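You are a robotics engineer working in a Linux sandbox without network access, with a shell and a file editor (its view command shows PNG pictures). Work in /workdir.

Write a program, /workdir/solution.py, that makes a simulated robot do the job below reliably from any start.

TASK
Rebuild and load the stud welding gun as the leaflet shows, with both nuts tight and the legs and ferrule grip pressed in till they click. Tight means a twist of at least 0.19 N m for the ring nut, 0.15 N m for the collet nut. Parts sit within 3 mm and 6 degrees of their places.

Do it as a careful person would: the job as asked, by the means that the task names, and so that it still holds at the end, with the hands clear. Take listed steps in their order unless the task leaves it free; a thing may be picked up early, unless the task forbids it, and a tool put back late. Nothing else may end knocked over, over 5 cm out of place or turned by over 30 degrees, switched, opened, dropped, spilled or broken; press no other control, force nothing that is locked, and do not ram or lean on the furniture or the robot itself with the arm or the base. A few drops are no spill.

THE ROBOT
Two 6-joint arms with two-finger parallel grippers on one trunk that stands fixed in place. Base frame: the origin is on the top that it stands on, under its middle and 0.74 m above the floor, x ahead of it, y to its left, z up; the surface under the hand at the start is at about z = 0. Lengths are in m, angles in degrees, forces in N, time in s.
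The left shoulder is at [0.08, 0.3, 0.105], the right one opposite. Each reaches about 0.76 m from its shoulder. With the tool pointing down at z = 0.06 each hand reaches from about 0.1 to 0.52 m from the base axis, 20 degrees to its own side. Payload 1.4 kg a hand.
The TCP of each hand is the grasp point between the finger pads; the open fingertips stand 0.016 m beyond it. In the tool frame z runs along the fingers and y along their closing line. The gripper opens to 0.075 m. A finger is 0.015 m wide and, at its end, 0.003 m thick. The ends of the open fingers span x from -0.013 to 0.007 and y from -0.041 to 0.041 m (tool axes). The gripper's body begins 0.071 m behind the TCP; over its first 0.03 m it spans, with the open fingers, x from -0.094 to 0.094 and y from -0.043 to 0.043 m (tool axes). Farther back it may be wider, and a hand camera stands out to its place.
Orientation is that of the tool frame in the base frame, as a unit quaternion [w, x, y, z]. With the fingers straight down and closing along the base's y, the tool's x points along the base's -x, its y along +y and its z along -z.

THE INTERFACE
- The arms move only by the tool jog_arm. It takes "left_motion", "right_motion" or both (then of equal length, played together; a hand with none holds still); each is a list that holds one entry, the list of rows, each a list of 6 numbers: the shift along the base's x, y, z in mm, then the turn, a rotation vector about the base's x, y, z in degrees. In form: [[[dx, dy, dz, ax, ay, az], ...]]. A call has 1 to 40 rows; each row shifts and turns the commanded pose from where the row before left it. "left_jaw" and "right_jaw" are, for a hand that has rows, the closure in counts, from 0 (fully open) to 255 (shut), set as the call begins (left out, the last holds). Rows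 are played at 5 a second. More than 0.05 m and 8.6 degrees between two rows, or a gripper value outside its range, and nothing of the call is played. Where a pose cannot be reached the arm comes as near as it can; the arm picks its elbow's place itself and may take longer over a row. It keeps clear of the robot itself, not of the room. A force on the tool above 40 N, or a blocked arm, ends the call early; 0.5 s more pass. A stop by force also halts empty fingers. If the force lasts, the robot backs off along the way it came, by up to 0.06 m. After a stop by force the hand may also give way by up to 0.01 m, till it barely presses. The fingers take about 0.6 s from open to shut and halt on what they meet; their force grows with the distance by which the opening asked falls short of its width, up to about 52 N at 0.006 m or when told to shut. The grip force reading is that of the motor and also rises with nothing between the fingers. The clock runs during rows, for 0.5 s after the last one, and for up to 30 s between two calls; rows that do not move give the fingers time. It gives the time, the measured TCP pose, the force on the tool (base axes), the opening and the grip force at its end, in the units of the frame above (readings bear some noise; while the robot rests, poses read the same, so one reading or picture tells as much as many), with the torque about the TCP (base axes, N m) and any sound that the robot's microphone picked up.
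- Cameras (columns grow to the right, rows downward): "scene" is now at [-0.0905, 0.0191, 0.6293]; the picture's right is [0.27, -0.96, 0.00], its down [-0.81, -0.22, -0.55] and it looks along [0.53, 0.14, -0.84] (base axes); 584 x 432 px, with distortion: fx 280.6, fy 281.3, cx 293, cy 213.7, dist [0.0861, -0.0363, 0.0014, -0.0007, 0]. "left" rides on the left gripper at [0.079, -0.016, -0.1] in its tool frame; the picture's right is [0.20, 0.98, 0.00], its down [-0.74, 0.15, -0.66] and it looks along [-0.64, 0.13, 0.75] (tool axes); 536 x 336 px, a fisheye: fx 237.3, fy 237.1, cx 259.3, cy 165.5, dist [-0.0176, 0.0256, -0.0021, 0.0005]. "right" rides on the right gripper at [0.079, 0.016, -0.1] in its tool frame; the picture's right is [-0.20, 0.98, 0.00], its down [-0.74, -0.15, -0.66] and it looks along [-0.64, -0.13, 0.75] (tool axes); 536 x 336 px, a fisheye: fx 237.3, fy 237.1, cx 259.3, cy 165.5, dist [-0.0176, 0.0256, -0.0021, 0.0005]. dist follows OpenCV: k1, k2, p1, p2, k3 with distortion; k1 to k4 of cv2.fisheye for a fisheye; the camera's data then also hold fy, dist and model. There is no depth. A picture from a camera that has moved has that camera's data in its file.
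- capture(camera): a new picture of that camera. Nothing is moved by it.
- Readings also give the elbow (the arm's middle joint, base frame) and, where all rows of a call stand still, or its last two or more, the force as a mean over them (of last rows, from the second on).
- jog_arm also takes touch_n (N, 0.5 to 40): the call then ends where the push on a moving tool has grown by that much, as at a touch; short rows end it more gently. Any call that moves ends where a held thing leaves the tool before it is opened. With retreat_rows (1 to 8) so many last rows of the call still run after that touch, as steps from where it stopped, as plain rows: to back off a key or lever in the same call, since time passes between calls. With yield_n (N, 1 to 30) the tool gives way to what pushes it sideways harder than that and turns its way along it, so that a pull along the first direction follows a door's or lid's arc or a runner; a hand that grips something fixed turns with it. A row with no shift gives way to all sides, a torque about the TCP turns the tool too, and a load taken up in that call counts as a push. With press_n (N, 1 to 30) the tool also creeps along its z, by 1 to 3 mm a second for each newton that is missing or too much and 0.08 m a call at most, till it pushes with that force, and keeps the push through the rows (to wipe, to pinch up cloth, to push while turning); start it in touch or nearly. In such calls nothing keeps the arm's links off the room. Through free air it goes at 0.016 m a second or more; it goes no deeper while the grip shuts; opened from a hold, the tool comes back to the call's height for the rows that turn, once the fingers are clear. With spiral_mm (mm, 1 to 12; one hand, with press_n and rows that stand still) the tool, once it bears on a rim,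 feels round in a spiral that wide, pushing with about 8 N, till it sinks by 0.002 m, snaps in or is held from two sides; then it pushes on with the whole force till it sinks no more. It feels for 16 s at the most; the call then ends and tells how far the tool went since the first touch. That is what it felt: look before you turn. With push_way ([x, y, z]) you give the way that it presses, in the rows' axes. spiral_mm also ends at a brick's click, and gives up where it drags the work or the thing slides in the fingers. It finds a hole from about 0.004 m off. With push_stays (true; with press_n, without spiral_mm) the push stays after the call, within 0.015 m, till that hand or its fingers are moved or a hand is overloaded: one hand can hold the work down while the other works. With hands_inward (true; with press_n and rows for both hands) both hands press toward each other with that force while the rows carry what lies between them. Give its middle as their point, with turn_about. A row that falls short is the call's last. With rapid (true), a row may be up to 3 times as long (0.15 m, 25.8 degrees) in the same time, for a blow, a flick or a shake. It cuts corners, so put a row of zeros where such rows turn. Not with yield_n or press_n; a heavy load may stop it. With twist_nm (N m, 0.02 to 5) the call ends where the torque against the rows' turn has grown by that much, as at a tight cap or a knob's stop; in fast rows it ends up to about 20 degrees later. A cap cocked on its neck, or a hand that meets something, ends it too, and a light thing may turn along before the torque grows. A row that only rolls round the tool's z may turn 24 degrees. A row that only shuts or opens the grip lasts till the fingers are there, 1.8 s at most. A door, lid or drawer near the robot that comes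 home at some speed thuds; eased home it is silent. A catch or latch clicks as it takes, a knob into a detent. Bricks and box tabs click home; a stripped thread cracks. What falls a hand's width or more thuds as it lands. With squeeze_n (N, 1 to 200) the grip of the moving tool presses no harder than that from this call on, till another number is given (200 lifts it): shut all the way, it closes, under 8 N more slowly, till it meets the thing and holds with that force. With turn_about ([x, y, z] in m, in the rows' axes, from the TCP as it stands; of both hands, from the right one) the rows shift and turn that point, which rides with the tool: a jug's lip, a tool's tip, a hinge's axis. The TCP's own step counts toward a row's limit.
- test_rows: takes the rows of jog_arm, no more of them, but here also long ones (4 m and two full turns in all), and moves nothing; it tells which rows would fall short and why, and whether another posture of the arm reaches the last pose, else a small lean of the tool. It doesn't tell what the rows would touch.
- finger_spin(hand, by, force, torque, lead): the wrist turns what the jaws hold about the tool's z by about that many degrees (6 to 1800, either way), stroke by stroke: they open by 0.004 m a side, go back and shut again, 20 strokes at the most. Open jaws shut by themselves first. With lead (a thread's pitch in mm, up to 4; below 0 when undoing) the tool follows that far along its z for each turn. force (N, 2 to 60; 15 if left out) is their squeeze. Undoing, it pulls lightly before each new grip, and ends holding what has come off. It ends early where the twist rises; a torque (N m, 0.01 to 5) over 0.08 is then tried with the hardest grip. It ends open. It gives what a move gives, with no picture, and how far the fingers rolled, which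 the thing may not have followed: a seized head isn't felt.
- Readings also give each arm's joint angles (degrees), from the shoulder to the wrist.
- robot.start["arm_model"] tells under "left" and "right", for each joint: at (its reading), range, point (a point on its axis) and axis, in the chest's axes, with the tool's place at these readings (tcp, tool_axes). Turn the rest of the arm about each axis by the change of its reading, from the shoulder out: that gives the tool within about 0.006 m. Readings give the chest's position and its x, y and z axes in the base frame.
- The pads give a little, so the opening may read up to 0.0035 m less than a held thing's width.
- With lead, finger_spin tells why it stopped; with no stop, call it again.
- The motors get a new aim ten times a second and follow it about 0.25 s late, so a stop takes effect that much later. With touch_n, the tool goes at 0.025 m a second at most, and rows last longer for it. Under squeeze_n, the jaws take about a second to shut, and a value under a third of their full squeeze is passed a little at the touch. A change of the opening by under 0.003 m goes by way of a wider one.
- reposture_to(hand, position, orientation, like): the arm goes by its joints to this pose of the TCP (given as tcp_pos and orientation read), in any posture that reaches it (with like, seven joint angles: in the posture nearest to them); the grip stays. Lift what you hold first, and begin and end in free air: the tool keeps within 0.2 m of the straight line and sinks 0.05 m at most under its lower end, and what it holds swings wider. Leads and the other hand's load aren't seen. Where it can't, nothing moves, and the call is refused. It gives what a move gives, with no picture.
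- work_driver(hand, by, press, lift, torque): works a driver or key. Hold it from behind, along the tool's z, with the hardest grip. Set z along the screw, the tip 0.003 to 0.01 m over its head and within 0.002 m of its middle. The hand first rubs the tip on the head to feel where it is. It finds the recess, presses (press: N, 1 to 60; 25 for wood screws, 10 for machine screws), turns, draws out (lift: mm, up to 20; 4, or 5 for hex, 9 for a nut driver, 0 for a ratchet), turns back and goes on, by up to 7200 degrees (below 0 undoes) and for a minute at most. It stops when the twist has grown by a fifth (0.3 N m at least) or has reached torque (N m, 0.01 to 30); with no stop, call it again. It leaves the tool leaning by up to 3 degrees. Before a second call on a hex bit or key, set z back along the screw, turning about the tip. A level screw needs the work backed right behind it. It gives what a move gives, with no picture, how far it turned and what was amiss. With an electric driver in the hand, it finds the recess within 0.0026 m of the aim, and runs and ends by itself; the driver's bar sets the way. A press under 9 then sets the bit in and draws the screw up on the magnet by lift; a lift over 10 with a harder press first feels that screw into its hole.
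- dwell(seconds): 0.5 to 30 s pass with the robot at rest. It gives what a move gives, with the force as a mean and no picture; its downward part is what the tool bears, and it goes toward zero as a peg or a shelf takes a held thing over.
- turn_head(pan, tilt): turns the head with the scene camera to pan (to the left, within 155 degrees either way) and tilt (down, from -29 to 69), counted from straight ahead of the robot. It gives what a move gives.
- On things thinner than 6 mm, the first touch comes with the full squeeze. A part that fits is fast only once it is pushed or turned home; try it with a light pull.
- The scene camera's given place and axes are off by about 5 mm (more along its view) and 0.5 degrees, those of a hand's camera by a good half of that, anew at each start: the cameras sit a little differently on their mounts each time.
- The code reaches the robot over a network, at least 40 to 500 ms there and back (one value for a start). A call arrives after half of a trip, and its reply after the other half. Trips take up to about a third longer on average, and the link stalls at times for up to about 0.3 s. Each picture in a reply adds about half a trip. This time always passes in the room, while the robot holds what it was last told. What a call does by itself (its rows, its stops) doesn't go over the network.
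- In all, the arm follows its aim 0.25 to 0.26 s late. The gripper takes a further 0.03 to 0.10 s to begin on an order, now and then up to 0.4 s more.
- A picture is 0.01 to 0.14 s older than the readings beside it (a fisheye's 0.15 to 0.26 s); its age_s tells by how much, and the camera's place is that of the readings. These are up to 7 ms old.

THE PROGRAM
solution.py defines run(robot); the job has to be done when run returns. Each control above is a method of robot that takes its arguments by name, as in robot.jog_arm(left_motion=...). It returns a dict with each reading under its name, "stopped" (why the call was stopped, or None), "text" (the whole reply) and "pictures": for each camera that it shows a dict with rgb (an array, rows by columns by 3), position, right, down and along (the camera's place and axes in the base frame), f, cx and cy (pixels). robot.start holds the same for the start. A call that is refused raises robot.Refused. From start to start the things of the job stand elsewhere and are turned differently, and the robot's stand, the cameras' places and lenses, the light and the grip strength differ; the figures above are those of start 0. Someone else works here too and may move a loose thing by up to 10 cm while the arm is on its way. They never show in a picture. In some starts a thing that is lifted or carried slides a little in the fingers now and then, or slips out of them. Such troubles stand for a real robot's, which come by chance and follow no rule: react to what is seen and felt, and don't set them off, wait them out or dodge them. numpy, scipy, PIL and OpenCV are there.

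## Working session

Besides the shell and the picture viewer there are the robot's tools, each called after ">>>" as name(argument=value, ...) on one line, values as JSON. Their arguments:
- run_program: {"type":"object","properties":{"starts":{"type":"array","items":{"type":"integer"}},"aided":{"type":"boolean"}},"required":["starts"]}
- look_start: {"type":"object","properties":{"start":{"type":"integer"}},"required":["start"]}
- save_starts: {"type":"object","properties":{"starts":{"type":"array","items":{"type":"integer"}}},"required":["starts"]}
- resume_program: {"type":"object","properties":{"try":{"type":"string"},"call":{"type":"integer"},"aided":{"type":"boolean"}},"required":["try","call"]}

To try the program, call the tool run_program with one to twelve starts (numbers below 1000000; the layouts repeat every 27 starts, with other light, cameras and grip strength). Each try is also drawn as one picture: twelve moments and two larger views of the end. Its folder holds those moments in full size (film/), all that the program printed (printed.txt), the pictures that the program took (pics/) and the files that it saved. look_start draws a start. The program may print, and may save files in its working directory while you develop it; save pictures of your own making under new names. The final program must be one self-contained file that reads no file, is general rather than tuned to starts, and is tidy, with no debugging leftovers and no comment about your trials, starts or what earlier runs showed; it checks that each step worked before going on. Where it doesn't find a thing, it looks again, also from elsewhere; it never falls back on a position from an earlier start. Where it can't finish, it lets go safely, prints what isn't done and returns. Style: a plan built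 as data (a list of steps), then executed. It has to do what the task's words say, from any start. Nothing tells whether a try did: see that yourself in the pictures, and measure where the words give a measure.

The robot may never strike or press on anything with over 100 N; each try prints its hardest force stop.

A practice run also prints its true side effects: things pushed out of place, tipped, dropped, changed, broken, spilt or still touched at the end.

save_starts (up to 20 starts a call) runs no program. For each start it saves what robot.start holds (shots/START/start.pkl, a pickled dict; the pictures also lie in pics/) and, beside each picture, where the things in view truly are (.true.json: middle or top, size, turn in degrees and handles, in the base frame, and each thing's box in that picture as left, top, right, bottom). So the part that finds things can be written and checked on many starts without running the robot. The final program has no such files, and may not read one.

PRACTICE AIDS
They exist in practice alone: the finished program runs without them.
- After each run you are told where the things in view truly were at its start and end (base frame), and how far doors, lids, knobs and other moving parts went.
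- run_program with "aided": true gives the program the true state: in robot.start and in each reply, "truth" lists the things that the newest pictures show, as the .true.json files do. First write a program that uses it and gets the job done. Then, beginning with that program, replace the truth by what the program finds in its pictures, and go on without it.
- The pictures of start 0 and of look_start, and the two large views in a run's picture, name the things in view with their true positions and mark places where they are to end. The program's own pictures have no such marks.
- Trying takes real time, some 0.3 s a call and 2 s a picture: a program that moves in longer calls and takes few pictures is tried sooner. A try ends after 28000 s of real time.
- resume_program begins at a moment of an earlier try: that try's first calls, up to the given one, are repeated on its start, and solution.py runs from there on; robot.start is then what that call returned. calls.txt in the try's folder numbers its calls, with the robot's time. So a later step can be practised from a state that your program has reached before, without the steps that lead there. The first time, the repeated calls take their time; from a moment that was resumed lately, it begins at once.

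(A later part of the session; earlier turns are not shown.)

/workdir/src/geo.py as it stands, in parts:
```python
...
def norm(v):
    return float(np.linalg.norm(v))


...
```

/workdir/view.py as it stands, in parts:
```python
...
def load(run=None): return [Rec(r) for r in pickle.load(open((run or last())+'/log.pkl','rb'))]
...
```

```bash
cd /workdir && sed -n 2330,2630p solution.py
```

```text
            arm.glide(over(1), 6, free=False)

    travel(world, arm, over(1), move.width)
    if support is None:
        part.unsettle(4, 4)
        arm.wrist.loosen(arm.wrist.DRIFT * (1.5 + min(world.setbacks, 3)))
    take_stock(sight())
    must_be_there()
    for other in world.parts.values():
        if other.loose and (other is part or norm(other.position - part.position) < 130):
            if other not in planned or other.strayed(planned[other]):
                raise Trouble(f"the {other.name} has moved")
    with undone_by(retreat):
        arm.glide(over(clear), 6)
        sight()
        must_be_there()
        arm.settle(over(clear), 1.8)
        arm.glide(over(0.02), 4)
        world.look(arm.side).measure(part)
        miss = arm.settle(over(0), 0.8, tries=5)
        if miss[2] < -3.5 or norm(miss[:2]) > 4.5:
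            arm.restart()
            raise Trouble(f"the hand does not get down to the {part.name}")
        close_on(arm, part)
    if support is not world.gun or move.place.frame is None:
        lift(world, arm, way)
        check_width(arm, part)
        check_hold(world.look(arm.side), part)


def let_go(arm, part, support):
    arm.relax()
    part.ride(support)
    arm.load = None
    arm.open_to(part.kind.width + 7)


def backed_off(arm, tool, distance):
    """The pose from drawing the open fingers away in their own plane, as steeply as the arm can."""
    back = np.cross(UP, tool[:3, 1])
    goals = np.array([shifted(tool, distance * (np.cos(slope) * UP + np.sin(slope) * back))
                      for slope in np.arange(0, 80, 15) * RAD])
    return goals[joint_room(arm.side, arm.wrist.joints_for(goals)).clip(None, 2).argmax()]


def set_down(world, arm, places):
    """Puts the held part down on the table, at the best of the places."""
    part = arm.load
    grasp = inv(part.local)[None]
    options = []
    for place, high in product(places, (0, 4)):
        costs, poses = hold_costs(world, part, arm, Place(None, shifted(place.pose, high * UP)), grasp, 8, 0.5)
        options.append((costs[0] + lean(place.pose) / 3 + 10 * high, shifted(poses[0], -high * UP), place))
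    cost, goal, place = min(options, key=lambda option: option[0], default=(np.inf, None, None))
    if not np.isfinite(cost):
        raise Trouble(f"there is no room to put the {part.name} down")
    way = place.way_out(goal @ grasp[0])
    travel(world, arm, shifted(goal @ grasp[0], way))
    with suppress(Trouble):
        check_hold(world.look(arm.side), part)
    arm.glide(shifted(goal @ inv(part.local), 6 * UP), 6)
    arm.glide(shifted(goal @ inv(part.local), -1.5 * UP), 2, free=False, push=arm.give(-UP))
    let_go(arm, part, None)
    part.put(goal, FIXED)
    part.unsettle(3, 3)
    arm.glide(shifted(arm.pose, way), 6)
    if not world.look(arm.side).measure(part):
        part.lose()


# ---------------------------------------------------------------- fitting a part into the gun


@dataclass
class Gate:
    """The height of a part's foot where it has to go into (way 1) or over (way -1) other parts, or the gun."""
    height: float
    way: int
    hosts: tuple


def into(height, *hosts):
    return Gate(height, 1, hosts)


def over(height, *hosts):
    return Gate(height, -1, hosts)


def sits(part, seat, proud):
    miss = inv(seat) @ part.local
    return norm(miss[:2, 3]) < 2.5 and miss[2, 3] < proud and lean(miss) < 5


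def seen_seated(world, part, seat, proud=1.8):
    """Looks for the part at its seat in the gun or above, in doubt also from elsewhere; tells whether it is there."""
    eyes, target = [arm.pose[:3, 3] for arm in world.arms.values()], apply(world.gun.pose @ seat, part.middle)
    for views in map(world.look, SIDES), (look_at(world, target, world.arms.values(), eyes) for _ in range(3)):
        part.put(shifted(seat, UP), [1, 1, 3, 1.5, 1.5, 2], world.gun)
        if not any([view.measure(part) for view in views]):
            part.lose()
        elif sits(part, seat, proud):
            return True
    return False


@dataclass
class Fitting:
    """A part goes down through its gates to rest (mm over the table) at (0, y) of the gun.

    It is let go drop above that, or pressed in till it clicks."""
    name: str
    rest: float
    gates: list
    y: float = 0
    yaw: float = 0
    click: bool = False
    drop: float = 0

    def __str__(self):
        return f"fitting the {self.name}"

    def at(self, height):
        return pose((0, self.y, height), rot_z(self.yaw))

    def place(self, world):
        height = self.rest + self.drop
        return Place(world.gun, self.at(height), self.gates[0].height - height + 14, 0)

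    def engages(self, world, part):
        x, y, z = apply(inv(world.gun.pose), part.position)
        return np.hypot(x, y - self.y) < 6 and z < self.gates[0].height + 8

    def haunts(self, world):
        """Where else than on the table the part may be."""
        in_gun = world.gun, [self.at(height) for height in np.arange(self.rest, self.gates[0].height + 3, 7)]
        return [in_gun, (world.rack, [pose(IN_RACK[self.name])])] if self.name in IN_RACK else [in_gun]

    def fetch(self, world, part, place):
        """Gets the part into a hand that can bring it to its place, by way of the table if need be."""
        afresh = world.setbacks > 0 and world.setbacks % 2 == 0 and part.name not in IN_RACK
        for _ in range(4):
            if isinstance(part.parent, Wrist):
                arm = world.arms[part.parent.side]
                if self.engages(world, part):
                    return arm, max(spins(part.kind, place.pose, 10), key=lambda T: T[:3, 0] @ part.pose[:3, 0])
                costs, poses = hold_costs(world, part, arm, place, inv(part.local)[None], 7, 0)
                if np.isfinite(costs[0]) and not afresh:
                    return arm, poses[0]
                set_down(world, arm, free_spots(world, part))
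            if not part.found:
                raise Trouble(f"the {part.name} is not where it was put")
            with undone_by(part.dismiss):
                move, afresh = next_move(world, part, place), False
            world.tried += [(move.arm, move.tool), (move.arm, move.end)]
            stand_by(world, world.other(move.arm), [move.tool, move.end], self.y)
            take(world, part, move)
            if move.place is not place:
                set_down(world, move.arm, [move.place])
        raise Trouble(f"no hand gets a good hold of the {part.name}")

    def do(self, world):
        part = world.parts[self.name]
        if not world.setbacks:
            world.rig.clicked, world.tried = False, []
        if not part.found:
            locate(world, part, self.haunts(world))
        if part.parent is world.gun and sits(part, self.at(self.rest), 2) and world.rig.clicked >= self.click:
            part.seat_at(self.at(self.rest), world.gun)
        else:
            Insertion(world, part, self, *self.fetch(world, part, self.place(world))).run()


class Insertion:
    """Guides a held part through its gates, watched by the cameras of both hands."""

    def __init__(self, world, part, fitting, arm, goal):
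        self.world, self.part, self.fitting, self.arm = world, part, fitting, arm
        self.yaw = bearing((inv(world.gun.pose) @ goal)[:, 0])
        self.gate = fitting.gates[0]

    @property
    def hosts(self):
        return [self.world.parts[name] for name in self.gate.hosts]

    @property
    def height(self):
        return apply(inv(self.world.gun.pose), self.part.position)[2]

    def tool(self, height, aside=(0, 0, 0), tilt=(0, 0, 0)):
        """The tool's pose that puts the part's foot so high on the axis of the gate."""
        gun = self.world.gun.pose
        axes = [inv(gun) @ host.pose for host in self.hosts] or [pose((0, self.fitting.y, 0))]
        points = np.array([T[:3, 3] + T[:3, 2] * (self.gate.height - T[2, 3]) / T[2, 2] for T in axes])
        yaw = self.yaw + (wrap(bearing(points[0] - points[1]) - self.yaw, 180) if len(points) == 2 else 0)
        goal = shifted(gun @ pose((*points.mean(0)[:2], height), rot_z(yaw)), aside)
        return turned(goal, tilt, goal[:3, 3]) @ inv(self.part.local)

    def inspect(self, disturbed=True):
        check_width(self.arm, self.part)
        if disturbed:
            self.part.loosen([0.4, 0.05, 0.4, 0.1, 1.5, 0.7], contact(self.part))
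            for host in self.hosts:
                host.sway()
        own = self.world.look(self.arm.side)
        check_hold(own, self.part)
        for host in self.hosts:
            own.measure(host, play=False)
        other = self.world.look(self.world.other(self.arm).side)
        for body in self.part, *self.hosts:
            other.measure(body, play=False)
        reassess([own, other], self.part)

    def feel_rim(self):
        """Takes in that the part, having missed a hole of the gun, stands on its rim."""
        gun, part, rim = self.world.gun, self.part, self.gate.height - 0.3
        if not self.hosts and -0.9 < self.height - rim < 3.8 and spans(self.arm, part):
            check_hold(self.world.look(self.arm.side), part)
            up = (inv(gun.pose) @ part.pose)[2, :3]
            self.world.belief.fuse(gun, part, np.array([[*up, 0, 0, 0]]) / 0.6, np.array([rim - self.height]) / 0.6)

    def move_to(self, height, force=0.0, mm=2.0):
        push = self.arm.give(-force * UP, point=self.part.position)
        self.arm.glide(self.tool(height), mm, 2, push=push, free=False)

    def line_up(self):
        arm, level = self.arm, self.gate.height
        travel(self.world, arm, self.tool(level + 14))
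        stand_by(self.world, self.world.other(arm), [self.tool(level)], self.fitting.y)
        self.inspect()
        arm.glide(self.tool(level + 6), 3)
        self.inspect(disturbed=False)
        arm.settle(self.tool(level + 4), 0.5, self.part.local[:3, 3])

    def go_straight(self):
        if self.height > self.gate.height + 12:
            self.move_to(self.gate.height + 4, mm=4)
        self.move_to(self.gate.height - 4)

    def go_slanted(self, side):
        """Tips the part so that the rims overlap, drags it till they catch, and stands it up."""
        arm, level = self.arm, self.gate.height
        way = side * unit((self.part if self.part.kind.period == 180 else arm).pose[:3, 1] * [1, 1, 0])
        tilt = 5.5 * self.gate.way * np.cross(UP, way)
        for _ in range(2):
            arm.glide(self.tool(level + 4, -1.5 * way, tilt), 3, 3, free=False)
        arm.glide(self.tool(level - 1, -1.5 * way, tilt), 2, free=False)
        centred = arm.joints_along([self.tool(level - 1, tilt=tilt)])[0] + arm.bias
        arm.play([centred + arm.give(drag * way - 2.2 * UP, point=self.part.position)
                  for drag in np.linspace(0, 1.5, 7)])
        self.move_to(level - 5, 2)

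    def enter(self, gate):
        self.gate = gate
        for attempt in range(7):
            if attempt > 0:
                self.feel_rim()
                self.move_to(gate.height + 6, mm=3)
                self.inspect()
            self.go_slanted((-1) ** (attempt - 1)) if attempt % 3 else self.go_straight()
            if self.height > gate.height - 2.5:
                self.move_to(gate.height - 3, 2.5)
            if self.height < gate.height - 2.5:
                return
        raise Trouble(f"the {self.part.name} does not go in")

    def go_down(self):
        """Lowers the part to its seat; one that clicks is pressed till it does."""
        level, click = self.fitting.rest + self.fitting.drop, self.fitting.click
        for force in (2, 4, 6, 9) if click else (0 if self.fitting.drop else 2, 4, 6):
            with suppress(Trouble):
                self.move_to(level - click * (force > 2), force, mm=3)
            if self.world.rig.clicked if click else self.height < level + 1.8:
                return
        if self.height > level + 5:
            raise Trouble(f"the {self.part.name} sticks above its seat")

    def withdraw(self):
        if self.fitting.engages(self.world, self.part) and spans(self.arm, self.part):
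            self.move_to(self.fitting.gates[0].height + 12, mm=3)

    def run(self):
        world, arm, part, fitting = self.world, self.arm, self.part, self.fitting
        with undone_by(self.withdraw):
            if not fitting.engages(world, part):
                self.line_up()
            for gate in fitting.gates:
                if self.height > gate.height - 2.5:
                    self.enter(gate)
            self.go_down()
        clear = headroom(part, arm.pose)
        let_go(arm, part, world.gun)
        arm.glide(backed_off(arm, arm.pose, max(clear + 3, 25)), 6, free=False)
        seat = pose((0, fitting.y, fitting.rest), rot_z(self.yaw))
        shows = fitting.rest + part.kind.height > BOSS_TOP
        if shows and not seen_seated(world, part, seat, 7 if fitting.click else 2):
            raise Trouble(f"the {part.name} is not in its seat")
        if fitting.click and not world.rig.clicked:
            raise Trouble(f"the {part.name} did not click")
        part.seat_at(seat, world.gun)
```

```bash
cd /workdir && cat runs/054_start400/pics/533_left.json 2>/dev/null | head -40; ls runs/054_start400/pics | tail -6; cat tmp/tcrop.py | head -50
```

```text
{"position": [0.0976, 0.2784, 0.2912], "right": [0.4878, 0.8703, -0.0678], "down": [0.1411, -0.0019, 0.99], "along": [0.8615, -0.4925, -0.1237], "f": 237.3, "cx": 259.3, "cy": 165.5, "fy": 237.1, "dist": [-0.0176, 0.0256, -0.0021, 0.0005], "model": "fisheye", "age_s": 0.169}523_left.json
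523_left.png
533_left.json
533_left.png
534_right.json
534_right.png
# tcrop RUN name half_mm i.. : crops round the true place of a part
import sys
from show import load,overlay,pic,sheet
from snaps import *
run=sys.argv[1];L=load('/workdir/runs/'+run);n=sys.argv[2];h=float(sys.argv[3]);ims=[];lab=[]
idx=[j for x in sys.argv[4:] for j in (range(int(x.split(':')[0]),min(len(L),int(x.split(':')[1]))) if ':' in x else [int(x)])]
for i in idx:
    r=L[i];p=picture(r['jpg'],r['data']);back=inv(r['camT']);T=[t for t in r['truth'] if t['name'] in n]
    if not T: continue
    X=apply(back,np.array(T[0]['centre'])*1000);c=p.project(X)
    if X[2]<10 or not p.shows(c[None])[0]: continue
    hh=h*p.f[0]/norm(X)
    ims.append(overlay(pic(r),[],centre=tuple(c),half=(hh,hh),out=200,gain=1.3));lab.append('%d%s t%d %.1f'%(i,r['cam'][0],T[0]['tilt'],norm(X)/p.f[0]))
sheet(ims,min(8,len(ims)),'/workdir/tmp/a.png',labels=lab)
```

```bash
cd /workdir && cat > tmp/endsheet.py <<'EOF'
import json, glob, sys, cv2, numpy as np
GUN = {400:(.33,.1),401:(.33,.1),402:(.28,.1),403:(.28,.05),404:(.28,.05),405:(.28,.15),406:(.33,0),407:(.33,0),
       408:(.375,.191),409:(.375,.191),410:(.375,.191),411:(.33,.1)}
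def project(d, X):
    v = np.array(X) - d['position']
    c = np.array([v @ d['right'], v @ d['down'], v @ d['along']])
    K = np.array([[d['f'],0,d['cx']],[0,d['fy'],d['cy']],[0,0,1.]])
    uv = cv2.fisheye.projectPoints(c.reshape(1,1,3), np.zeros(3), np.zeros(3), K, np.array(d['dist']))[0].ravel()
    return uv, np.linalg.norm(v)
tiles = []
for s, (x, y) in GUN.items():
    files = sorted(glob.glob(f'runs/054_start{s}/pics/*.png'), key=lambda f: int(f.split('/')[-1].split('_')[0]))[-2:]
    for f in files:
        d = json.load(open(f[:-4] + '.json')); im = cv2.imread(f)
        uv, r = project(d, (x, y, .175))
        h = .085 * d['f'] / r
        M = np.array([[130/h, 0, 130 - uv[0]*130/h], [0, 130/h, 130 - uv[1]*130/h]])
        t = cv2.warpAffine(im, M, (260, 260), flags=cv2.INTER_CUBIC)
        if np.array(d['down'])[2] > 0: t = t[::-1, ::-1].copy()
        cv2.putText(t, f'{s} {f.split("_")[-1][0]}', (4, 16), 0, .55, (0, 0, 255), 2)
        tiles.append(t)
cv2.imwrite('tmp/ends054.png', np.vstack([np.hstack(tiles[i:i+6]) for i in range(0, 24, 6)]))
EOF
python3 tmp/endsheet.py || ./py tmp/endsheet.py
```

```text
(no output)
```

View /workdir/tmp/ends054.png

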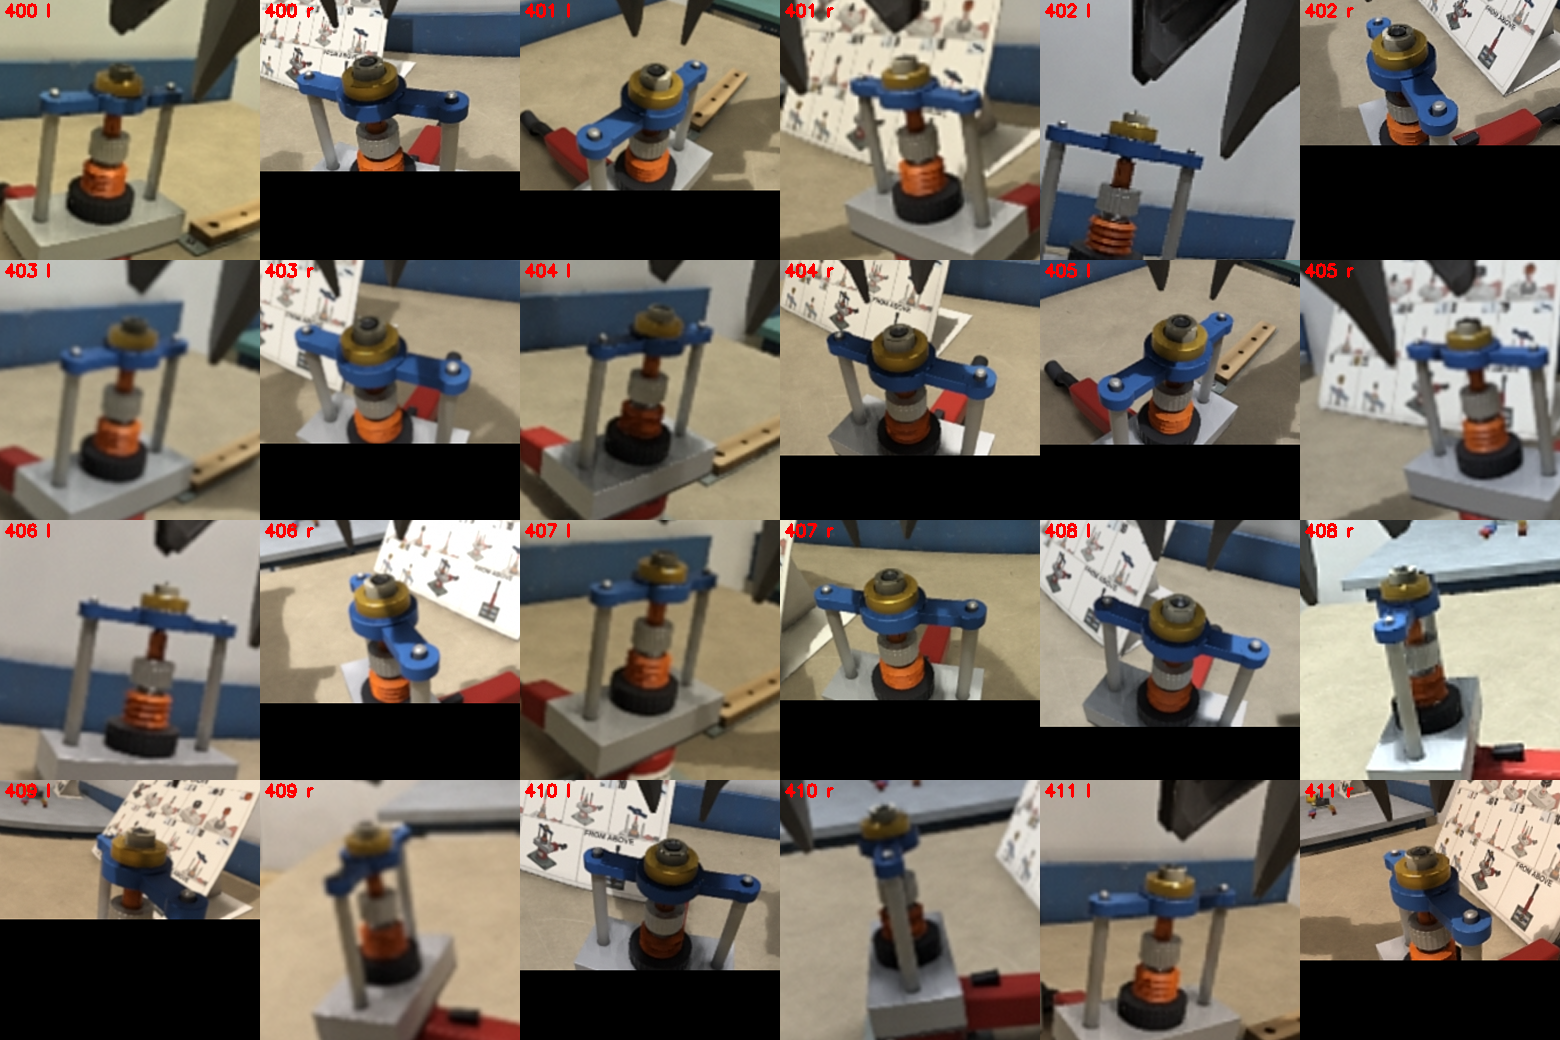

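>>> run_program(starts=[412,413,414,415,416,417,418,419])

```text
start 412: the program ran to its end; ended at 1751 s after 687 calls; force stops 0; side effects: none; picture: runs/055_start412/film.png
truly, at the start (base frame, m): plunge spring middle [0.454, 0.294, 0.011], turned 123.0 degrees; gun piston middle [0.366, 0.306, 0.029], turned -150.0 degrees; dust bellows middle [0.35, 0.233, 0.011], turned 58.0 degrees; stud collet middle [0.295, -0.112, 0.019], turned -29.0 degrees; long weld stud middle [0.38, -0.145, 0.029], turned -90.0 degrees; foot plate middle [0.192, 0.204, 0.006], turned -143.0 degrees; ceramic ferrule middle [0.234, 0.077, 0.008], turned 138.0 degrees; ring nut middle [0.238, -0.033, 0.008], turned 55.0 degrees; collet nut middle [0.242, 0.355, 0.008], turned 104.0 degrees; gun leg middle [0.38, -0.195, 0.063], turned -90.0 degrees; gun leg middle [0.38, -0.245, 0.063], turned -90.0 degrees; ferrule grip middle [0.489, -0.18, 0.01], turned 116.0 degrees; leaflet middle [0.623, 0.329, 0.133], turned -96.0 degrees
truly, at the end (base frame, m): 
While fitting the ring nut: the ring nut has moved.
While fitting the ferrule grip: the right arm was stopped.
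While fitting the ferrule grip: the ferrule grip is not between the fingers.
While fitting the ferrule grip: the ferrule grip is not between the fingers.
While fitting the ferrule grip: the ferrule grip is not between the fingers.
While fitting the ferrule grip: the ferrule grip is not between the fingers.
While fitting the ferrule grip: the ferrule grip is not between the fingers.
While fitting the ferrule grip: the ferrule grip is not between the fingers.
While fitting the ferrule grip: the ferrule grip is not between the fingers.
While fitting the ferrule grip: the ferrule grip is not between the fingers.
While fitting the ferrule grip: the ferrule grip is not between the fingers.
Not done: fitting the ferrule grip, fitting the ceramic ferrule.

start 413: the program ran to its end; ended at 1149 s after 527 calls; force stops 0; side effects: none; picture: runs/055_start413/film.png
truly, at the start (base frame, m): plunge spring middle [0.368, -0.062, 0.011], turned -93.0 degrees; gun piston middle [0.386, 0.242, 0.029], turned 138.0 degrees; dust bellows middle [0.248, 0.157, 0.011], turned -165.0 degrees; stud collet middle [0.283, -0.333, 0.019], turned 21.0 degrees; long weld stud middle [0.38, -0.195, 0.029], turned -90.0 degrees; foot plate middle [0.215, -0.085, 0.006], turned -160.0 degrees; ceramic ferrule middle [0.495, -0.248, 0.008], turned -76.0 degrees; ring nut middle [0.132, 0.027, 0.008], turned 161.0 degrees; collet nut middle [0.461, 0.187, 0.008], turned 46.0 degrees; gun leg middle [0.38, -0.245, 0.063], turned -90.0 degrees; gun leg middle [0.38, -0.295, 0.063], turned -90.0 degrees; ferrule grip middle [0.469, -0.145, 0.01], turned -122.0 degrees; leaflet middle [0.638, 0.336, 0.133], turned -83.0 degrees
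truly, at the end (base frame, m): gun piston middle [0.33, 0.05, 0.141], turned 88.0 degrees; dust bellows middle [0.329, 0.05, 0.142], turned 176.0 degrees; stud collet middle [0.33, 0.05, 0.173], turned 148.0 degrees; foot plate middle [0.33, 0.049, 0.2], turned -90.0 degrees; ceramic ferrule middle [0.33, 0.049, 0.214], turned -69.0 degrees; ring nut middle [0.33, 0.05, 0.123], turned 171.0 degrees; collet nut middle [0.33, 0.05, 0.166], turned -16.0 degrees; gun leg middle [0.33, 0.096, 0.149], turned -50.0 degrees; gun leg middle [0.33, 0.004, 0.149], turned -51.0 degrees; ferrule grip middle [0.33, 0.049, 0.205], turned -72.0 degrees
While fitting the plunge spring: the plunge spring has moved.
The gun is rebuilt and loaded.

start 414: the program ran to its end; ended at 972 s after 508 calls; force stops 0; side effects: none; picture: runs/055_start414/film.png
truly, at the start (base frame, m): plunge spring middle [0.129, 0.128, 0.011], turned 76.0 degrees; gun piston middle [0.267, 0.245, 0.029], turned -37.0 degrees; dust bellows middle [0.229, 0.418, 0.011], turned 46.0 degrees; stud collet middle [0.442, 0.122, 0.019], turned -150.0 degrees; long weld stud middle [0.33, -0.095, 0.029], turned -90.0 degrees; foot plate middle [0.159, 0.001, 0.006], turned 26.0 degrees; ceramic ferrule middle [0.076, -0.127, 0.008], turned -75.0 degrees; ring nut middle [0.189, 0.295, 0.008], turned 90.0 degrees; collet nut middle [0.284, 0.361, 0.008], turned 6.0 degrees; gun leg middle [0.33, -0.145, 0.063], turned -90.0 degrees; gun leg middle [0.33, -0.195, 0.063], turned -90.0 degrees; ferrule grip middle [0.423, 0.05, 0.01], turned -131.0 degrees; leaflet middle [0.483, 0.527, 0.133], turned -92.0 degrees
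truly, at the end (base frame, m): gun piston middle [0.28, 0.15, 0.141], turned -1.0 degrees; dust bellows middle [0.28, 0.15, 0.142], turned 116.0 degrees; stud collet middle [0.28, 0.15, 0.173], turned -140.0 degrees; long weld stud middle [0.28, 0.15, 0.198], turned -81.0 degrees; foot plate middle [0.28, 0.151, 0.2], turned 90.0 degrees; ceramic ferrule middle [0.28, 0.15, 0.214], turned -25.0 degrees; ring nut middle [0.28, 0.15, 0.123], turned -120.0 degrees; collet nut middle [0.28, 0.15, 0.166], turned -26.0 degrees; gun leg middle [0.28, 0.196, 0.149], turned -49.0 degrees; gun leg middle [0.28, 0.104, 0.149], turned -50.0 degrees; ferrule grip middle [0.28, 0.151, 0.205], turned 168.0 degrees; leaflet middle [0.483, 0.527, 0.133], turned -92.0 degrees
While fitting the dust bellows: the dust bellows is not where it was.
The gun is rebuilt and loaded.

start 415: the program ran to its end; ended at 1026 s after 569 calls; force stops 0; side effects: none; picture: runs/055_start415/film.png
truly, at the start (base frame, m): plunge spring middle [0.231, 0.105, 0.011], turned -38.0 degrees; gun piston middle [0.4, 0.225, 0.029], turned -74.0 degrees; dust bellows middle [0.411, 0.272, 0.011], turned 13.0 degrees; stud collet middle [0.188, 0.019, 0.019], turned -157.0 degrees; long weld stud middle [0.38, -0.145, 0.029], turned -90.0 degrees; foot plate middle [0.155, -0.222, 0.006], turned -102.0 degrees; ceramic ferrule middle [0.23, -0.067, 0.008], turned -2.0 degrees; ring nut middle [0.513, 0.017, 0.008], turned 124.0 degrees; collet nut middle [0.232, 0.016, 0.008], turned 0.0 degrees; gun leg middle [0.38, -0.195, 0.063], turned -90.0 degrees; gun leg middle [0.38, -0.245, 0.063], turned -90.0 degrees; ferrule grip middle [0.457, -0.21, 0.01], turned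 -55.0 degrees; leaflet middle [0.616, 0.422, 0.133], turned -98.0 degrees
truly, at the end (base frame, m): gun piston middle [0.33, 0.1, 0.141], turned -91.0 degrees; dust bellows middle [0.33, 0.1, 0.142], turned 13.0 degrees; stud collet middle [0.33, 0.1, 0.173], turned -98.0 degrees; foot plate middle [0.33, 0.1, 0.2], turned -90.0 degrees; ceramic ferrule middle [0.33, 0.1, 0.214], turned -41.0 degrees; ring nut middle [0.33, 0.1, 0.123], turned 110.0 degrees; collet nut middle [0.33, 0.1, 0.166], turned 50.0 degrees; gun leg middle [0.33, 0.146, 0.149], turned -50.0 degrees; gun leg middle [0.33, 0.054, 0.149], turned -38.0 degrees; ferrule grip middle [0.33, 0.1, 0.205], turned -1.0 degrees
The gun is rebuilt and loaded.

start 416: the program ran to its end; ended at 1017 s after 531 calls; force stops 0; side effects: none; picture: runs/055_start416/film.png
truly, at the start (base frame, m): plunge spring middle [0.135, 0.061, 0.011], turned -24.0 degrees; gun piston middle [0.281, 0.257, 0.029], turned -39.0 degrees; dust bellows middle [0.199, 0.341, 0.011], turned 15.0 degrees; stud collet middle [0.429, 0.144, 0.019], turned 93.0 degrees; long weld stud middle [0.33, -0.145, 0.029], turned -90.0 degrees; foot plate middle [0.185, -0.371, 0.006], turned -134.0 degrees; ceramic ferrule middle [0.147, 0.013, 0.008], turned 74.0 degrees; ring nut middle [0.265, -0.027, 0.008], turned 4.0 degrees; collet nut middle [0.276, 0.464, 0.008], turned 178.0 degrees; gun leg middle [0.33, -0.195, 0.063], turned -90.0 degrees; gun leg middle [0.33, -0.245, 0.063], turned -90.0 degrees; ferrule grip middle [0.262, -0.162, 0.01], turned -75.0 degrees; leaflet middle [0.576, 0.408, 0.133], turned -90.0 degrees
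truly, at the end (base frame, m): gun piston middle [0.28, 0.1, 0.141], turned -92.0 degrees; dust bellows middle [0.28, 0.1, 0.142], turned 75.0 degrees; stud collet middle [0.28, 0.1, 0.173], turned 93.0 degrees; foot plate middle [0.279, 0.1, 0.2], turned -90.0 degrees; ceramic ferrule middle [0.28, 0.101, 0.214], turned 53.0 degrees; ring nut middle [0.28, 0.1, 0.123], turned -1.0 degrees; collet nut middle [0.28, 0.1, 0.166], turned 46.0 degrees; gun leg middle [0.28, 0.146, 0.149], turned -123.0 degrees; gun leg middle [0.28, 0.054, 0.149], turned -30.0 degrees; ferrule grip middle [0.279, 0.1, 0.205], turned 18.0 degrees; leaflet middle [0.576, 0.408, 0.133], turned -90.0 degrees
While fitting the gun piston: the gun piston has moved.
While fitting the first gun leg: the first gun leg sticks above its seat.
The gun is rebuilt and loaded.

start 417: the program ran to its end; ended at 948 s after 533 calls; force stops 0; side effects: none; picture: runs/055_start417/film.png
truly, at the start (base frame, m): plunge spring middle [0.174, 0.061, 0.011], turned -152.0 degrees; gun piston middle [0.351, 0.34, 0.029], turned 38.0 degrees; dust bellows middle [0.345, 0.426, 0.011], turned -18.0 degrees; stud collet middle [0.435, 0.096, 0.019], turned 156.0 degrees; long weld stud middle [0.38, -0.095, 0.029], turned -90.0 degrees; foot plate middle [0.287, -0.245, 0.006], turned 175.0 degrees; ceramic ferrule middle [0.292, 0.029, 0.008], turned 56.0 degrees; ring nut middle [0.245, 0.465, 0.008], turned 35.0 degrees; collet nut middle [0.189, 0.131, 0.008], turned 119.0 degrees; gun leg middle [0.38, -0.145, 0.063], turned -90.0 degrees; gun leg middle [0.38, -0.195, 0.063], turned -90.0 degrees; ferrule grip middle [0.523, 0.082, 0.01], turned 97.0 degrees; leaflet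 middle [0.636, 0.485, 0.133], turned -98.0 degrees
truly, at the end (base frame, m): gun piston middle [0.33, 0.15, 0.141], turned -1.0 degrees; dust bellows middle [0.33, 0.15, 0.142], turned -38.0 degrees; stud collet middle [0.33, 0.15, 0.173], turned 139.0 degrees; long weld stud middle [0.33, 0.15, 0.198], turned 2.0 degrees; foot plate middle [0.33, 0.15, 0.2], turned -90.0 degrees; ceramic ferrule middle [0.33, 0.15, 0.214], turned 70.0 degrees; ring nut middle [0.33, 0.15, 0.123], turned -37.0 degrees; collet nut middle [0.33, 0.15, 0.166], turned 128.0 degrees; gun leg middle [0.33, 0.196, 0.149], turned -61.0 degrees; gun leg middle [0.33, 0.104, 0.149], turned -50.0 degrees; ferrule grip middle [0.33, 0.15, 0.205], turned 71.0 degrees
The gun is rebuilt and loaded.

start 418: the program ran to its end; ended at 968 s after 503 calls; force stops 0; side effects: none; picture: runs/055_start418/film.png
truly, at the start (base frame, m): plunge spring middle [0.454, 0.071, 0.011], turned -172.0 degrees; gun piston middle [0.345, 0.413, 0.029], turned 111.0 degrees; dust bellows middle [0.292, 0.355, 0.011], turned -178.0 degrees; stud collet middle [0.442, -0.024, 0.019], turned 165.0 degrees; long weld stud middle [0.38, -0.095, 0.029], turned -90.0 degrees; foot plate middle [0.247, -0.115, 0.006], turned 11.0 degrees; ceramic ferrule middle [0.296, 0.013, 0.008], turned -141.0 degrees; ring nut middle [0.403, 0.305, 0.008], turned -39.0 degrees; collet nut middle [0.178, 0.153, 0.008], turned 94.0 degrees; gun leg middle [0.38, -0.145, 0.063], turned -90.0 degrees; gun leg middle [0.38, -0.195, 0.063], turned -90.0 degrees; ferrule grip middle [0.21, 0.036, 0.01], turned 174.0 degrees; leaflet middle [0.635, 0.471, 0.133], turned -98.0 degrees
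truly, at the end (base frame, m): gun piston middle [0.33, 0.15, 0.141], turned 89.0 degrees; dust bellows middle [0.33, 0.15, 0.142], turned 69.0 degrees; stud collet middle [0.33, 0.15, 0.173], turned 119.0 degrees; long weld stud middle [0.33, 0.15, 0.198], turned -10.0 degrees; foot plate middle [0.33, 0.15, 0.2], turned 90.0 degrees; ceramic ferrule middle [0.33, 0.15, 0.214], turned -130.0 degrees; ring nut middle [0.33, 0.15, 0.123], turned -29.0 degrees; collet nut middle [0.33, 0.15, 0.166], turned 93.0 degrees; gun leg middle [0.33, 0.196, 0.149], turned -59.0 degrees; gun leg middle [0.33, 0.104, 0.149], turned -70.0 degrees; ferrule grip middle [0.33, 0.15, 0.205], turned -141.0 degrees
The gun is rebuilt and loaded.

start 419: the program ran to its end; ended at 1008 s after 537 calls; force stops 0; side effects: none; picture: runs/055_start419/film.png
truly, at the start (base frame, m): plunge spring middle [0.152, 0.125, 0.011], turned 104.0 degrees; gun piston middle [0.226, 0.306, 0.029], turned -44.0 degrees; dust bellows middle [0.328, 0.258, 0.011], turned -129.0 degrees; stud collet middle [0.329, -0.117, 0.019], turned -42.0 degrees; long weld stud middle [0.38, -0.145, 0.029], turned -90.0 degrees; foot plate middle [0.232, -0.088, 0.006], turned -7.0 degrees; ceramic ferrule middle [0.185, -0.023, 0.008], turned -165.0 degrees; ring nut middle [0.24, 0.252, 0.008], turned -91.0 degrees; collet nut middle [0.232, 0.466, 0.008], turned 163.0 degrees; gun leg middle [0.38, -0.195, 0.063], turned -90.0 degrees; gun leg middle [0.38, -0.245, 0.063], turned -90.0 degrees; ferrule grip middle [0.3, -0.347, 0.01], turned -8.0 degrees; leaflet middle [0.556, 0.392, 0.133], turned -75.0 degrees
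truly, at the end (base frame, m): gun piston middle [0.33, 0.1, 0.141], turned -1.0 degrees; dust bellows middle [0.33, 0.1, 0.142], turned -138.0 degrees; stud collet middle [0.33, 0.1, 0.173], turned 9.0 degrees; foot plate middle [0.331, 0.1, 0.2], turned -90.0 degrees; ceramic ferrule middle [0.331, 0.1, 0.214], turned 178.0 degrees; ring nut middle [0.33, 0.1, 0.123], turned -131.0 degrees; collet nut middle [0.33, 0.1, 0.166], turned 22.0 degrees; gun leg middle [0.33, 0.146, 0.149], turned -50.0 degrees; gun leg middle [0.33, 0.054, 0.149], turned -39.0 degrees; ferrule grip middle [0.331, 0.1, 0.205], turned 9.0 degrees; leaflet middle [0.556, 0.392, 0.133], turned -75.0 degrees
The gun is rebuilt and loaded.
```

>>> run_program(starts=[420,421,422,423,424,425,426])

```text
start 420: the program ran to its end; ended at 1009 s after 451 calls; force stops 0; side effects: sg leg1 is still touched; picture: runs/056_start420/film.png
truly, at the start (base frame, m): plunge spring middle [0.372, 0.219, 0.011], turned 147.0 degrees; dust bellows middle [0.153, 0.509, 0.011], turned -17.0 degrees; stud collet middle [0.258, 0.001, 0.019], turned 27.0 degrees; long weld stud middle [0.33, -0.095, 0.029], turned -90.0 degrees; foot plate middle [0.43, 0.054, 0.006], turned -96.0 degrees; ceramic ferrule middle [0.255, -0.178, 0.008], turned 121.0 degrees; ring nut middle [0.306, 0.377, 0.008], turned -177.0 degrees; collet nut middle [0.299, 0.561, 0.008], turned 63.0 degrees; gun leg middle [0.33, -0.145, 0.063], turned -90.0 degrees; gun leg middle [0.33, -0.195, 0.063], turned -90.0 degrees; ferrule grip middle [0.191, 0.251, 0.01], turned -69.0 degrees; leaflet middle [0.566, 0.453, 0.133], turned -78.0 degrees
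truly, at the end (base frame, m): gun piston middle [0.28, 0.15, 0.141], turned 178.0 degrees; dust bellows middle [0.28, 0.15, 0.142], turned -176.0 degrees; stud collet middle [0.28, 0.15, 0.173], turned 26.0 degrees; long weld stud middle [0.28, 0.151, 0.198], turned -71.0 degrees; foot plate middle [0.43, 0.054, 0.006], turned -96.0 degrees; ceramic ferrule middle [0.255, -0.178, 0.008], turned 121.0 degrees; ring nut middle [0.28, 0.15, 0.123], turned 84.0 degrees; collet nut middle [0.28, 0.15, 0.166], turned 2.0 degrees; gun leg middle [0.28, 0.196, 0.149], turned -49.0 degrees; gun leg middle [0.236, -0.343, 0.318], turned -165.0 degrees; ferrule grip middle [0.191, 0.251, 0.01], turned -69.0 degrees; leaflet middle [0.566, 0.453, 0.133], turned -78.0 degrees
While fitting the plunge spring: the plunge spring has moved.
While fitting the second gun leg: the second gun leg is not where it was.
While fitting the second gun leg: there is no room to put the second gun leg down.
While fitting the second gun leg: there is no room to put the second gun leg down.
While fitting the second gun leg: there is no room to put the second gun leg down.
While fitting the second gun leg: there is no room to put the second gun leg down.
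While fitting the second gun leg: there is no room to put the second gun leg down.
While fitting the second gun leg: there is no room to put the second gun leg down.
While fitting the second gun leg: there is no room to put the second gun leg down.
While fitting the second gun leg: there is no room to put the second gun leg down.
While fitting the second gun leg: there is no room to put the second gun leg down.
Not done: fitting the second gun leg, fitting the foot plate, fitting the ferrule grip, fitting the ceramic ferrule.

start 421: the program ran to its end; ended at 1062 s after 569 calls; force stops 0; side effects: none; picture: runs/056_start421/film.png
truly, at the start (base frame, m): plunge spring middle [0.228, 0.234, 0.011], turned 93.0 degrees; gun piston middle [0.068, -0.144, 0.029], turned -18.0 degrees; dust bellows middle [0.365, -0.066, 0.011], turned 15.0 degrees; stud collet middle [0.343, -0.248, 0.019], turned -88.0 degrees; long weld stud middle [0.33, -0.395, 0.029], turned -90.0 degrees; foot plate middle [0.06, -0.472, 0.006], turned 49.0 degrees; ceramic ferrule middle [0.124, -0.224, 0.008], turned 75.0 degrees; ring nut middle [0.292, -0.008, 0.008], turned -87.0 degrees; collet nut middle [0.156, -0.146, 0.008], turned 90.0 degrees; gun leg middle [0.33, -0.445, 0.063], turned -90.0 degrees; gun leg middle [0.33, -0.495, 0.063], turned -90.0 degrees; ferrule grip middle [0.392, -0.553, 0.01], turned -39.0 degrees; leaflet middle [0.518, 0.097, 0.133], turned -91.0 degrees
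truly, at the end (base frame, m): gun piston middle [0.28, -0.15, 0.141], turned -1.0 degrees; dust bellows middle [0.28, -0.15, 0.142], turned 79.0 degrees; stud collet middle [0.28, -0.15, 0.173], turned -77.0 degrees; long weld stud middle [0.28, -0.15, 0.198], turned 40.0 degrees; foot plate middle [0.279, -0.15, 0.2], turned -90.0 degrees; ceramic ferrule middle [0.28, -0.15, 0.214], turned 177.0 degrees; ring nut middle [0.28, -0.15, 0.123], turned -17.0 degrees; collet nut middle [0.28, -0.15, 0.166], turned -21.0 degrees; gun leg middle [0.28, -0.104, 0.149], turned -20.0 degrees; gun leg middle [0.28, -0.196, 0.149], turned 19.0 degrees; ferrule grip middle [0.279, -0.15, 0.205], turned 32.0 degrees
The gun is rebuilt and loaded.

start 422: the program ran to its end; ended at 1642 s after 695 calls; force stops 0; side effects: none; picture: runs/056_start422/film.png
truly, at the start (base frame, m): plunge spring middle [0.264, -0.254, 0.011], turned -23.0 degrees; gun piston middle [0.334, 0.286, 0.029], turned 37.0 degrees; dust bellows middle [0.483, 0.258, 0.011], turned 175.0 degrees; stud collet middle [0.425, -0.144, 0.019], turned -163.0 degrees; long weld stud middle [0.38, -0.245, 0.029], turned -90.0 degrees; foot plate middle [0.199, 0.111, 0.006], turned -89.0 degrees; ceramic ferrule middle [0.362, -0.429, 0.008], turned -3.0 degrees; ring nut middle [0.378, 0.181, 0.008], turned -95.0 degrees; collet nut middle [0.427, 0.072, 0.008], turned 145.0 degrees; gun leg middle [0.38, -0.295, 0.063], turned -90.0 degrees; gun leg middle [0.38, -0.345, 0.063], turned -90.0 degrees; ferrule grip middle [0.541, -0.08, 0.01], turned -90.0 degrees; leaflet middle [0.634, 0.306, 0.133], turned -86.0 degrees
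truly, at the end (base frame, m): dust bellows middle [0.33, 0.0, 0.142], turned 93.0 degrees; stud collet middle [0.33, 0.0, 0.173], turned -165.0 degrees; foot plate middle [0.33, 0.0, 0.2], turned -90.0 degrees; ceramic ferrule middle [0.329, 0.0, 0.214], turned 12.0 degrees; ring nut middle [0.33, 0.0, 0.123], turned 90.0 degrees; collet nut middle [0.33, 0.0, 0.166], turned -165.0 degrees; gun leg middle [0.33, 0.046, 0.149], turned -40.0 degrees; gun leg middle [0.33, -0.046, 0.149], turned -41.0 degrees; ferrule grip middle [0.33, 0.0, 0.205], turned 8.0 degrees
While fitting the ring nut: the left arm was stopped.
While fitting the ring nut: the ring nut does not go in.
While fitting the ring nut: the ring nut is not where it was put.
The gun is rebuilt and loaded.

start 423: the program ran to its end; ended at 952 s after 512 calls; force stops 0; side effects: none; picture: runs/056_start423/film.png
truly, at the start (base frame, m): plunge spring middle [0.265, 0.478, 0.011], turned 43.0 degrees; gun piston middle [0.185, 0.209, 0.029], turned 174.0 degrees; dust bellows middle [0.358, 0.265, 0.011], turned -19.0 degrees; stud collet middle [0.21, -0.094, 0.019], turned -148.0 degrees; long weld stud middle [0.38, -0.145, 0.029], turned -90.0 degrees; foot plate middle [0.504, -0.112, 0.006], turned -171.0 degrees; ceramic ferrule middle [0.322, -0.294, 0.008], turned 94.0 degrees; ring nut middle [0.465, 0.163, 0.008], turned 64.0 degrees; collet nut middle [0.364, 0.387, 0.008], turned 168.0 degrees; gun leg middle [0.38, -0.195, 0.063], turned -90.0 degrees; gun leg middle [0.38, -0.245, 0.063], turned -90.0 degrees; ferrule grip middle [0.216, 0.08, 0.01], turned -75.0 degrees; leaflet middle [0.625, 0.375, 0.133], turned -86.0 degrees
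truly, at the end (base frame, m): gun piston middle [0.33, 0.1, 0.141], turned 89.0 degrees; dust bellows middle [0.33, 0.1, 0.142], turned -18.0 degrees; stud collet middle [0.33, 0.1, 0.173], turned -78.0 degrees; long weld stud middle [0.329, 0.1, 0.198], turned -10.0 degrees; foot plate middle [0.33, 0.101, 0.2], turned -90.0 degrees; ceramic ferrule middle [0.33, 0.1, 0.214], turned 102.0 degrees; ring nut middle [0.33, 0.1, 0.123], turned 144.0 degrees; collet nut middle [0.33, 0.1, 0.166], turned 137.0 degrees; gun leg middle [0.33, 0.146, 0.149], turned -50.0 degrees; gun leg middle [0.33, 0.054, 0.149], turned -70.0 degrees; ferrule grip middle [0.33, 0.101, 0.205], turned -44.0 degrees
The gun is rebuilt and loaded.

start 424: the program ran to its end; ended at 1126 s after 604 calls; force stops 0; side effects: none; picture: runs/056_start424/film.png
truly, at the start (base frame, m): plunge spring middle [0.449, 0.043, 0.011], turned -155.0 degrees; gun piston middle [0.426, 0.259, 0.029], turned -36.0 degrees; dust bellows middle [0.161, 0.218, 0.011], turned -176.0 degrees; stud collet middle [0.295, -0.255, 0.019], turned 4.0 degrees; long weld stud middle [0.38, -0.145, 0.029], turned -90.0 degrees; foot plate middle [0.183, -0.092, 0.006], turned 61.0 degrees; ceramic ferrule middle [0.24, -0.313, 0.008], turned 31.0 degrees; ring nut middle [0.285, 0.269, 0.008], turned -57.0 degrees; collet nut middle [0.333, 0.4, 0.008], turned 55.0 degrees; gun leg middle [0.38, -0.195, 0.063], turned -90.0 degrees; gun leg middle [0.38, -0.245, 0.063], turned -90.0 degrees; ferrule grip middle [0.283, -0.083, 0.01], turned -143.0 degrees; leaflet middle [0.609, 0.332, 0.133], turned -99.0 degrees
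truly, at the end (base frame, m): gun piston middle [0.33, 0.1, 0.141], turned -90.0 degrees; dust bellows middle [0.33, 0.1, 0.142], turned 66.0 degrees; stud collet middle [0.33, 0.099, 0.173], turned 63.0 degrees; long weld stud middle [0.33, 0.099, 0.198], turned -12.0 degrees; foot plate middle [0.33, 0.1, 0.2], turned 90.0 degrees; ceramic ferrule middle [0.33, 0.1, 0.214], turned 102.0 degrees; ring nut middle [0.33, 0.1, 0.123], turned -103.0 degrees; collet nut middle [0.33, 0.1, 0.166], turned -35.0 degrees; gun leg middle [0.33, 0.146, 0.149], turned -79.0 degrees; gun leg middle [0.33, 0.054, 0.149], turned -39.0 degrees; ferrule grip middle [0.329, 0.1, 0.205], turned -115.0 degrees
While fitting the dust bellows: the dust bellows does not go in.
The gun is rebuilt and loaded.

start 425: the program ran to its end; ended at 1096 s after 601 calls; force stops 0; side effects: none; picture: runs/056_start425/film.png
truly, at the start (base frame, m): plunge spring middle [0.452, 0.144, 0.011], turned 9.0 degrees; gun piston middle [0.151, 0.248, 0.029], turned 91.0 degrees; dust bellows middle [0.131, 0.432, 0.011], turned -179.0 degrees; stud collet middle [0.152, -0.125, 0.019], turned -96.0 degrees; long weld stud middle [0.38, -0.145, 0.029], turned -90.0 degrees; foot plate middle [0.31, -0.377, 0.006], turned 21.0 degrees; ceramic ferrule middle [0.421, -0.017, 0.008], turned 158.0 degrees; ring nut middle [0.232, 0.397, 0.008], turned -35.0 degrees; collet nut middle [0.34, 0.329, 0.008], turned 177.0 degrees; gun leg middle [0.38, -0.195, 0.063], turned -90.0 degrees; gun leg middle [0.38, -0.245, 0.063], turned -90.0 degrees; ferrule grip middle [0.185, -0.27, 0.01], turned -177.0 degrees; leaflet middle [0.505, 0.396, 0.133], turned -99.0 degrees
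truly, at the end (base frame, m): gun piston middle [0.33, 0.1, 0.141], turned -2.0 degrees; dust bellows middle [0.33, 0.1, 0.142], turned -21.0 degrees; stud collet middle [0.33, 0.1, 0.173], turned -17.0 degrees; long weld stud middle [0.33, 0.1, 0.198], turned -11.0 degrees; foot plate middle [0.33, 0.1, 0.2], turned 90.0 degrees; ceramic ferrule middle [0.331, 0.1, 0.214], turned 128.0 degrees; ring nut middle [0.33, 0.1, 0.123], turned -115.0 degrees; collet nut middle [0.33, 0.1, 0.166], turned 105.0 degrees; gun leg middle [0.33, 0.146, 0.149], turned -50.0 degrees; gun leg middle [0.33, 0.054, 0.149], turned -64.0 degrees; ferrule grip middle [0.33, 0.1, 0.205], turned -107.0 degrees; leaflet middle [0.511, 0.398, 0.133], turned -98.0 degrees
While fitting the second gun leg: the second gun leg does not go in.
The gun is rebuilt and loaded.

start 426: the program ran to its end; ended at 1351 s after 683 calls; force stops 0; side effects: none; picture: runs/056_start426/film.png
truly, at the start (base frame, m): plunge spring middle [0.231, -0.118, 0.011], turned -104.0 degrees; gun piston middle [0.139, 0.098, 0.029], turned 101.0 degrees; dust bellows middle [0.114, 0.169, 0.011], turned -106.0 degrees; stud collet middle [0.477, -0.272, 0.019], turned 139.0 degrees; long weld stud middle [0.442, -0.117, 0.029], turned -45.0 degrees; foot plate middle [0.304, -0.277, 0.006], turned 157.0 degrees; ceramic ferrule middle [0.341, 0.065, 0.008], turned -24.0 degrees; ring nut middle [0.208, 0.245, 0.008], turned 174.0 degrees; collet nut middle [0.076, 0.035, 0.008], turned 146.0 degrees; gun leg middle [0.477, -0.152, 0.063], turned -45.0 degrees; gun leg middle [0.513, -0.187, 0.063], turned -45.0 degrees; ferrule grip middle [0.207, -0.171, 0.01], turned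 74.0 degrees; leaflet middle [0.265, 0.417, 0.133], turned -42.0 degrees
truly, at the end (base frame, m): dust bellows middle [0.233, 0.021, 0.142], turned 172.0 degrees; foot plate middle [0.233, 0.021, 0.2], turned -45.0 degrees; ceramic ferrule middle [0.233, 0.022, 0.214], turned -118.0 degrees; ring nut middle [0.233, 0.021, 0.123], turned 117.0 degrees; collet nut middle [0.234, 0.022, 0.166], turned -168.0 degrees; gun leg middle [0.201, 0.054, 0.149], turned 20.0 degrees; gun leg middle [0.266, -0.011, 0.149], turned 45.0 degrees; ferrule grip middle [0.233, 0.021, 0.205], turned 10.0 degrees; leaflet middle [0.265, 0.417, 0.133], turned -42.0 degrees
While fitting the plunge spring: the left arm cannot reach that far.
While fitting the plunge spring: the left arm cannot reach that far.
While fitting the ring nut: the right arm was stopped.
The gun is rebuilt and loaded.
```

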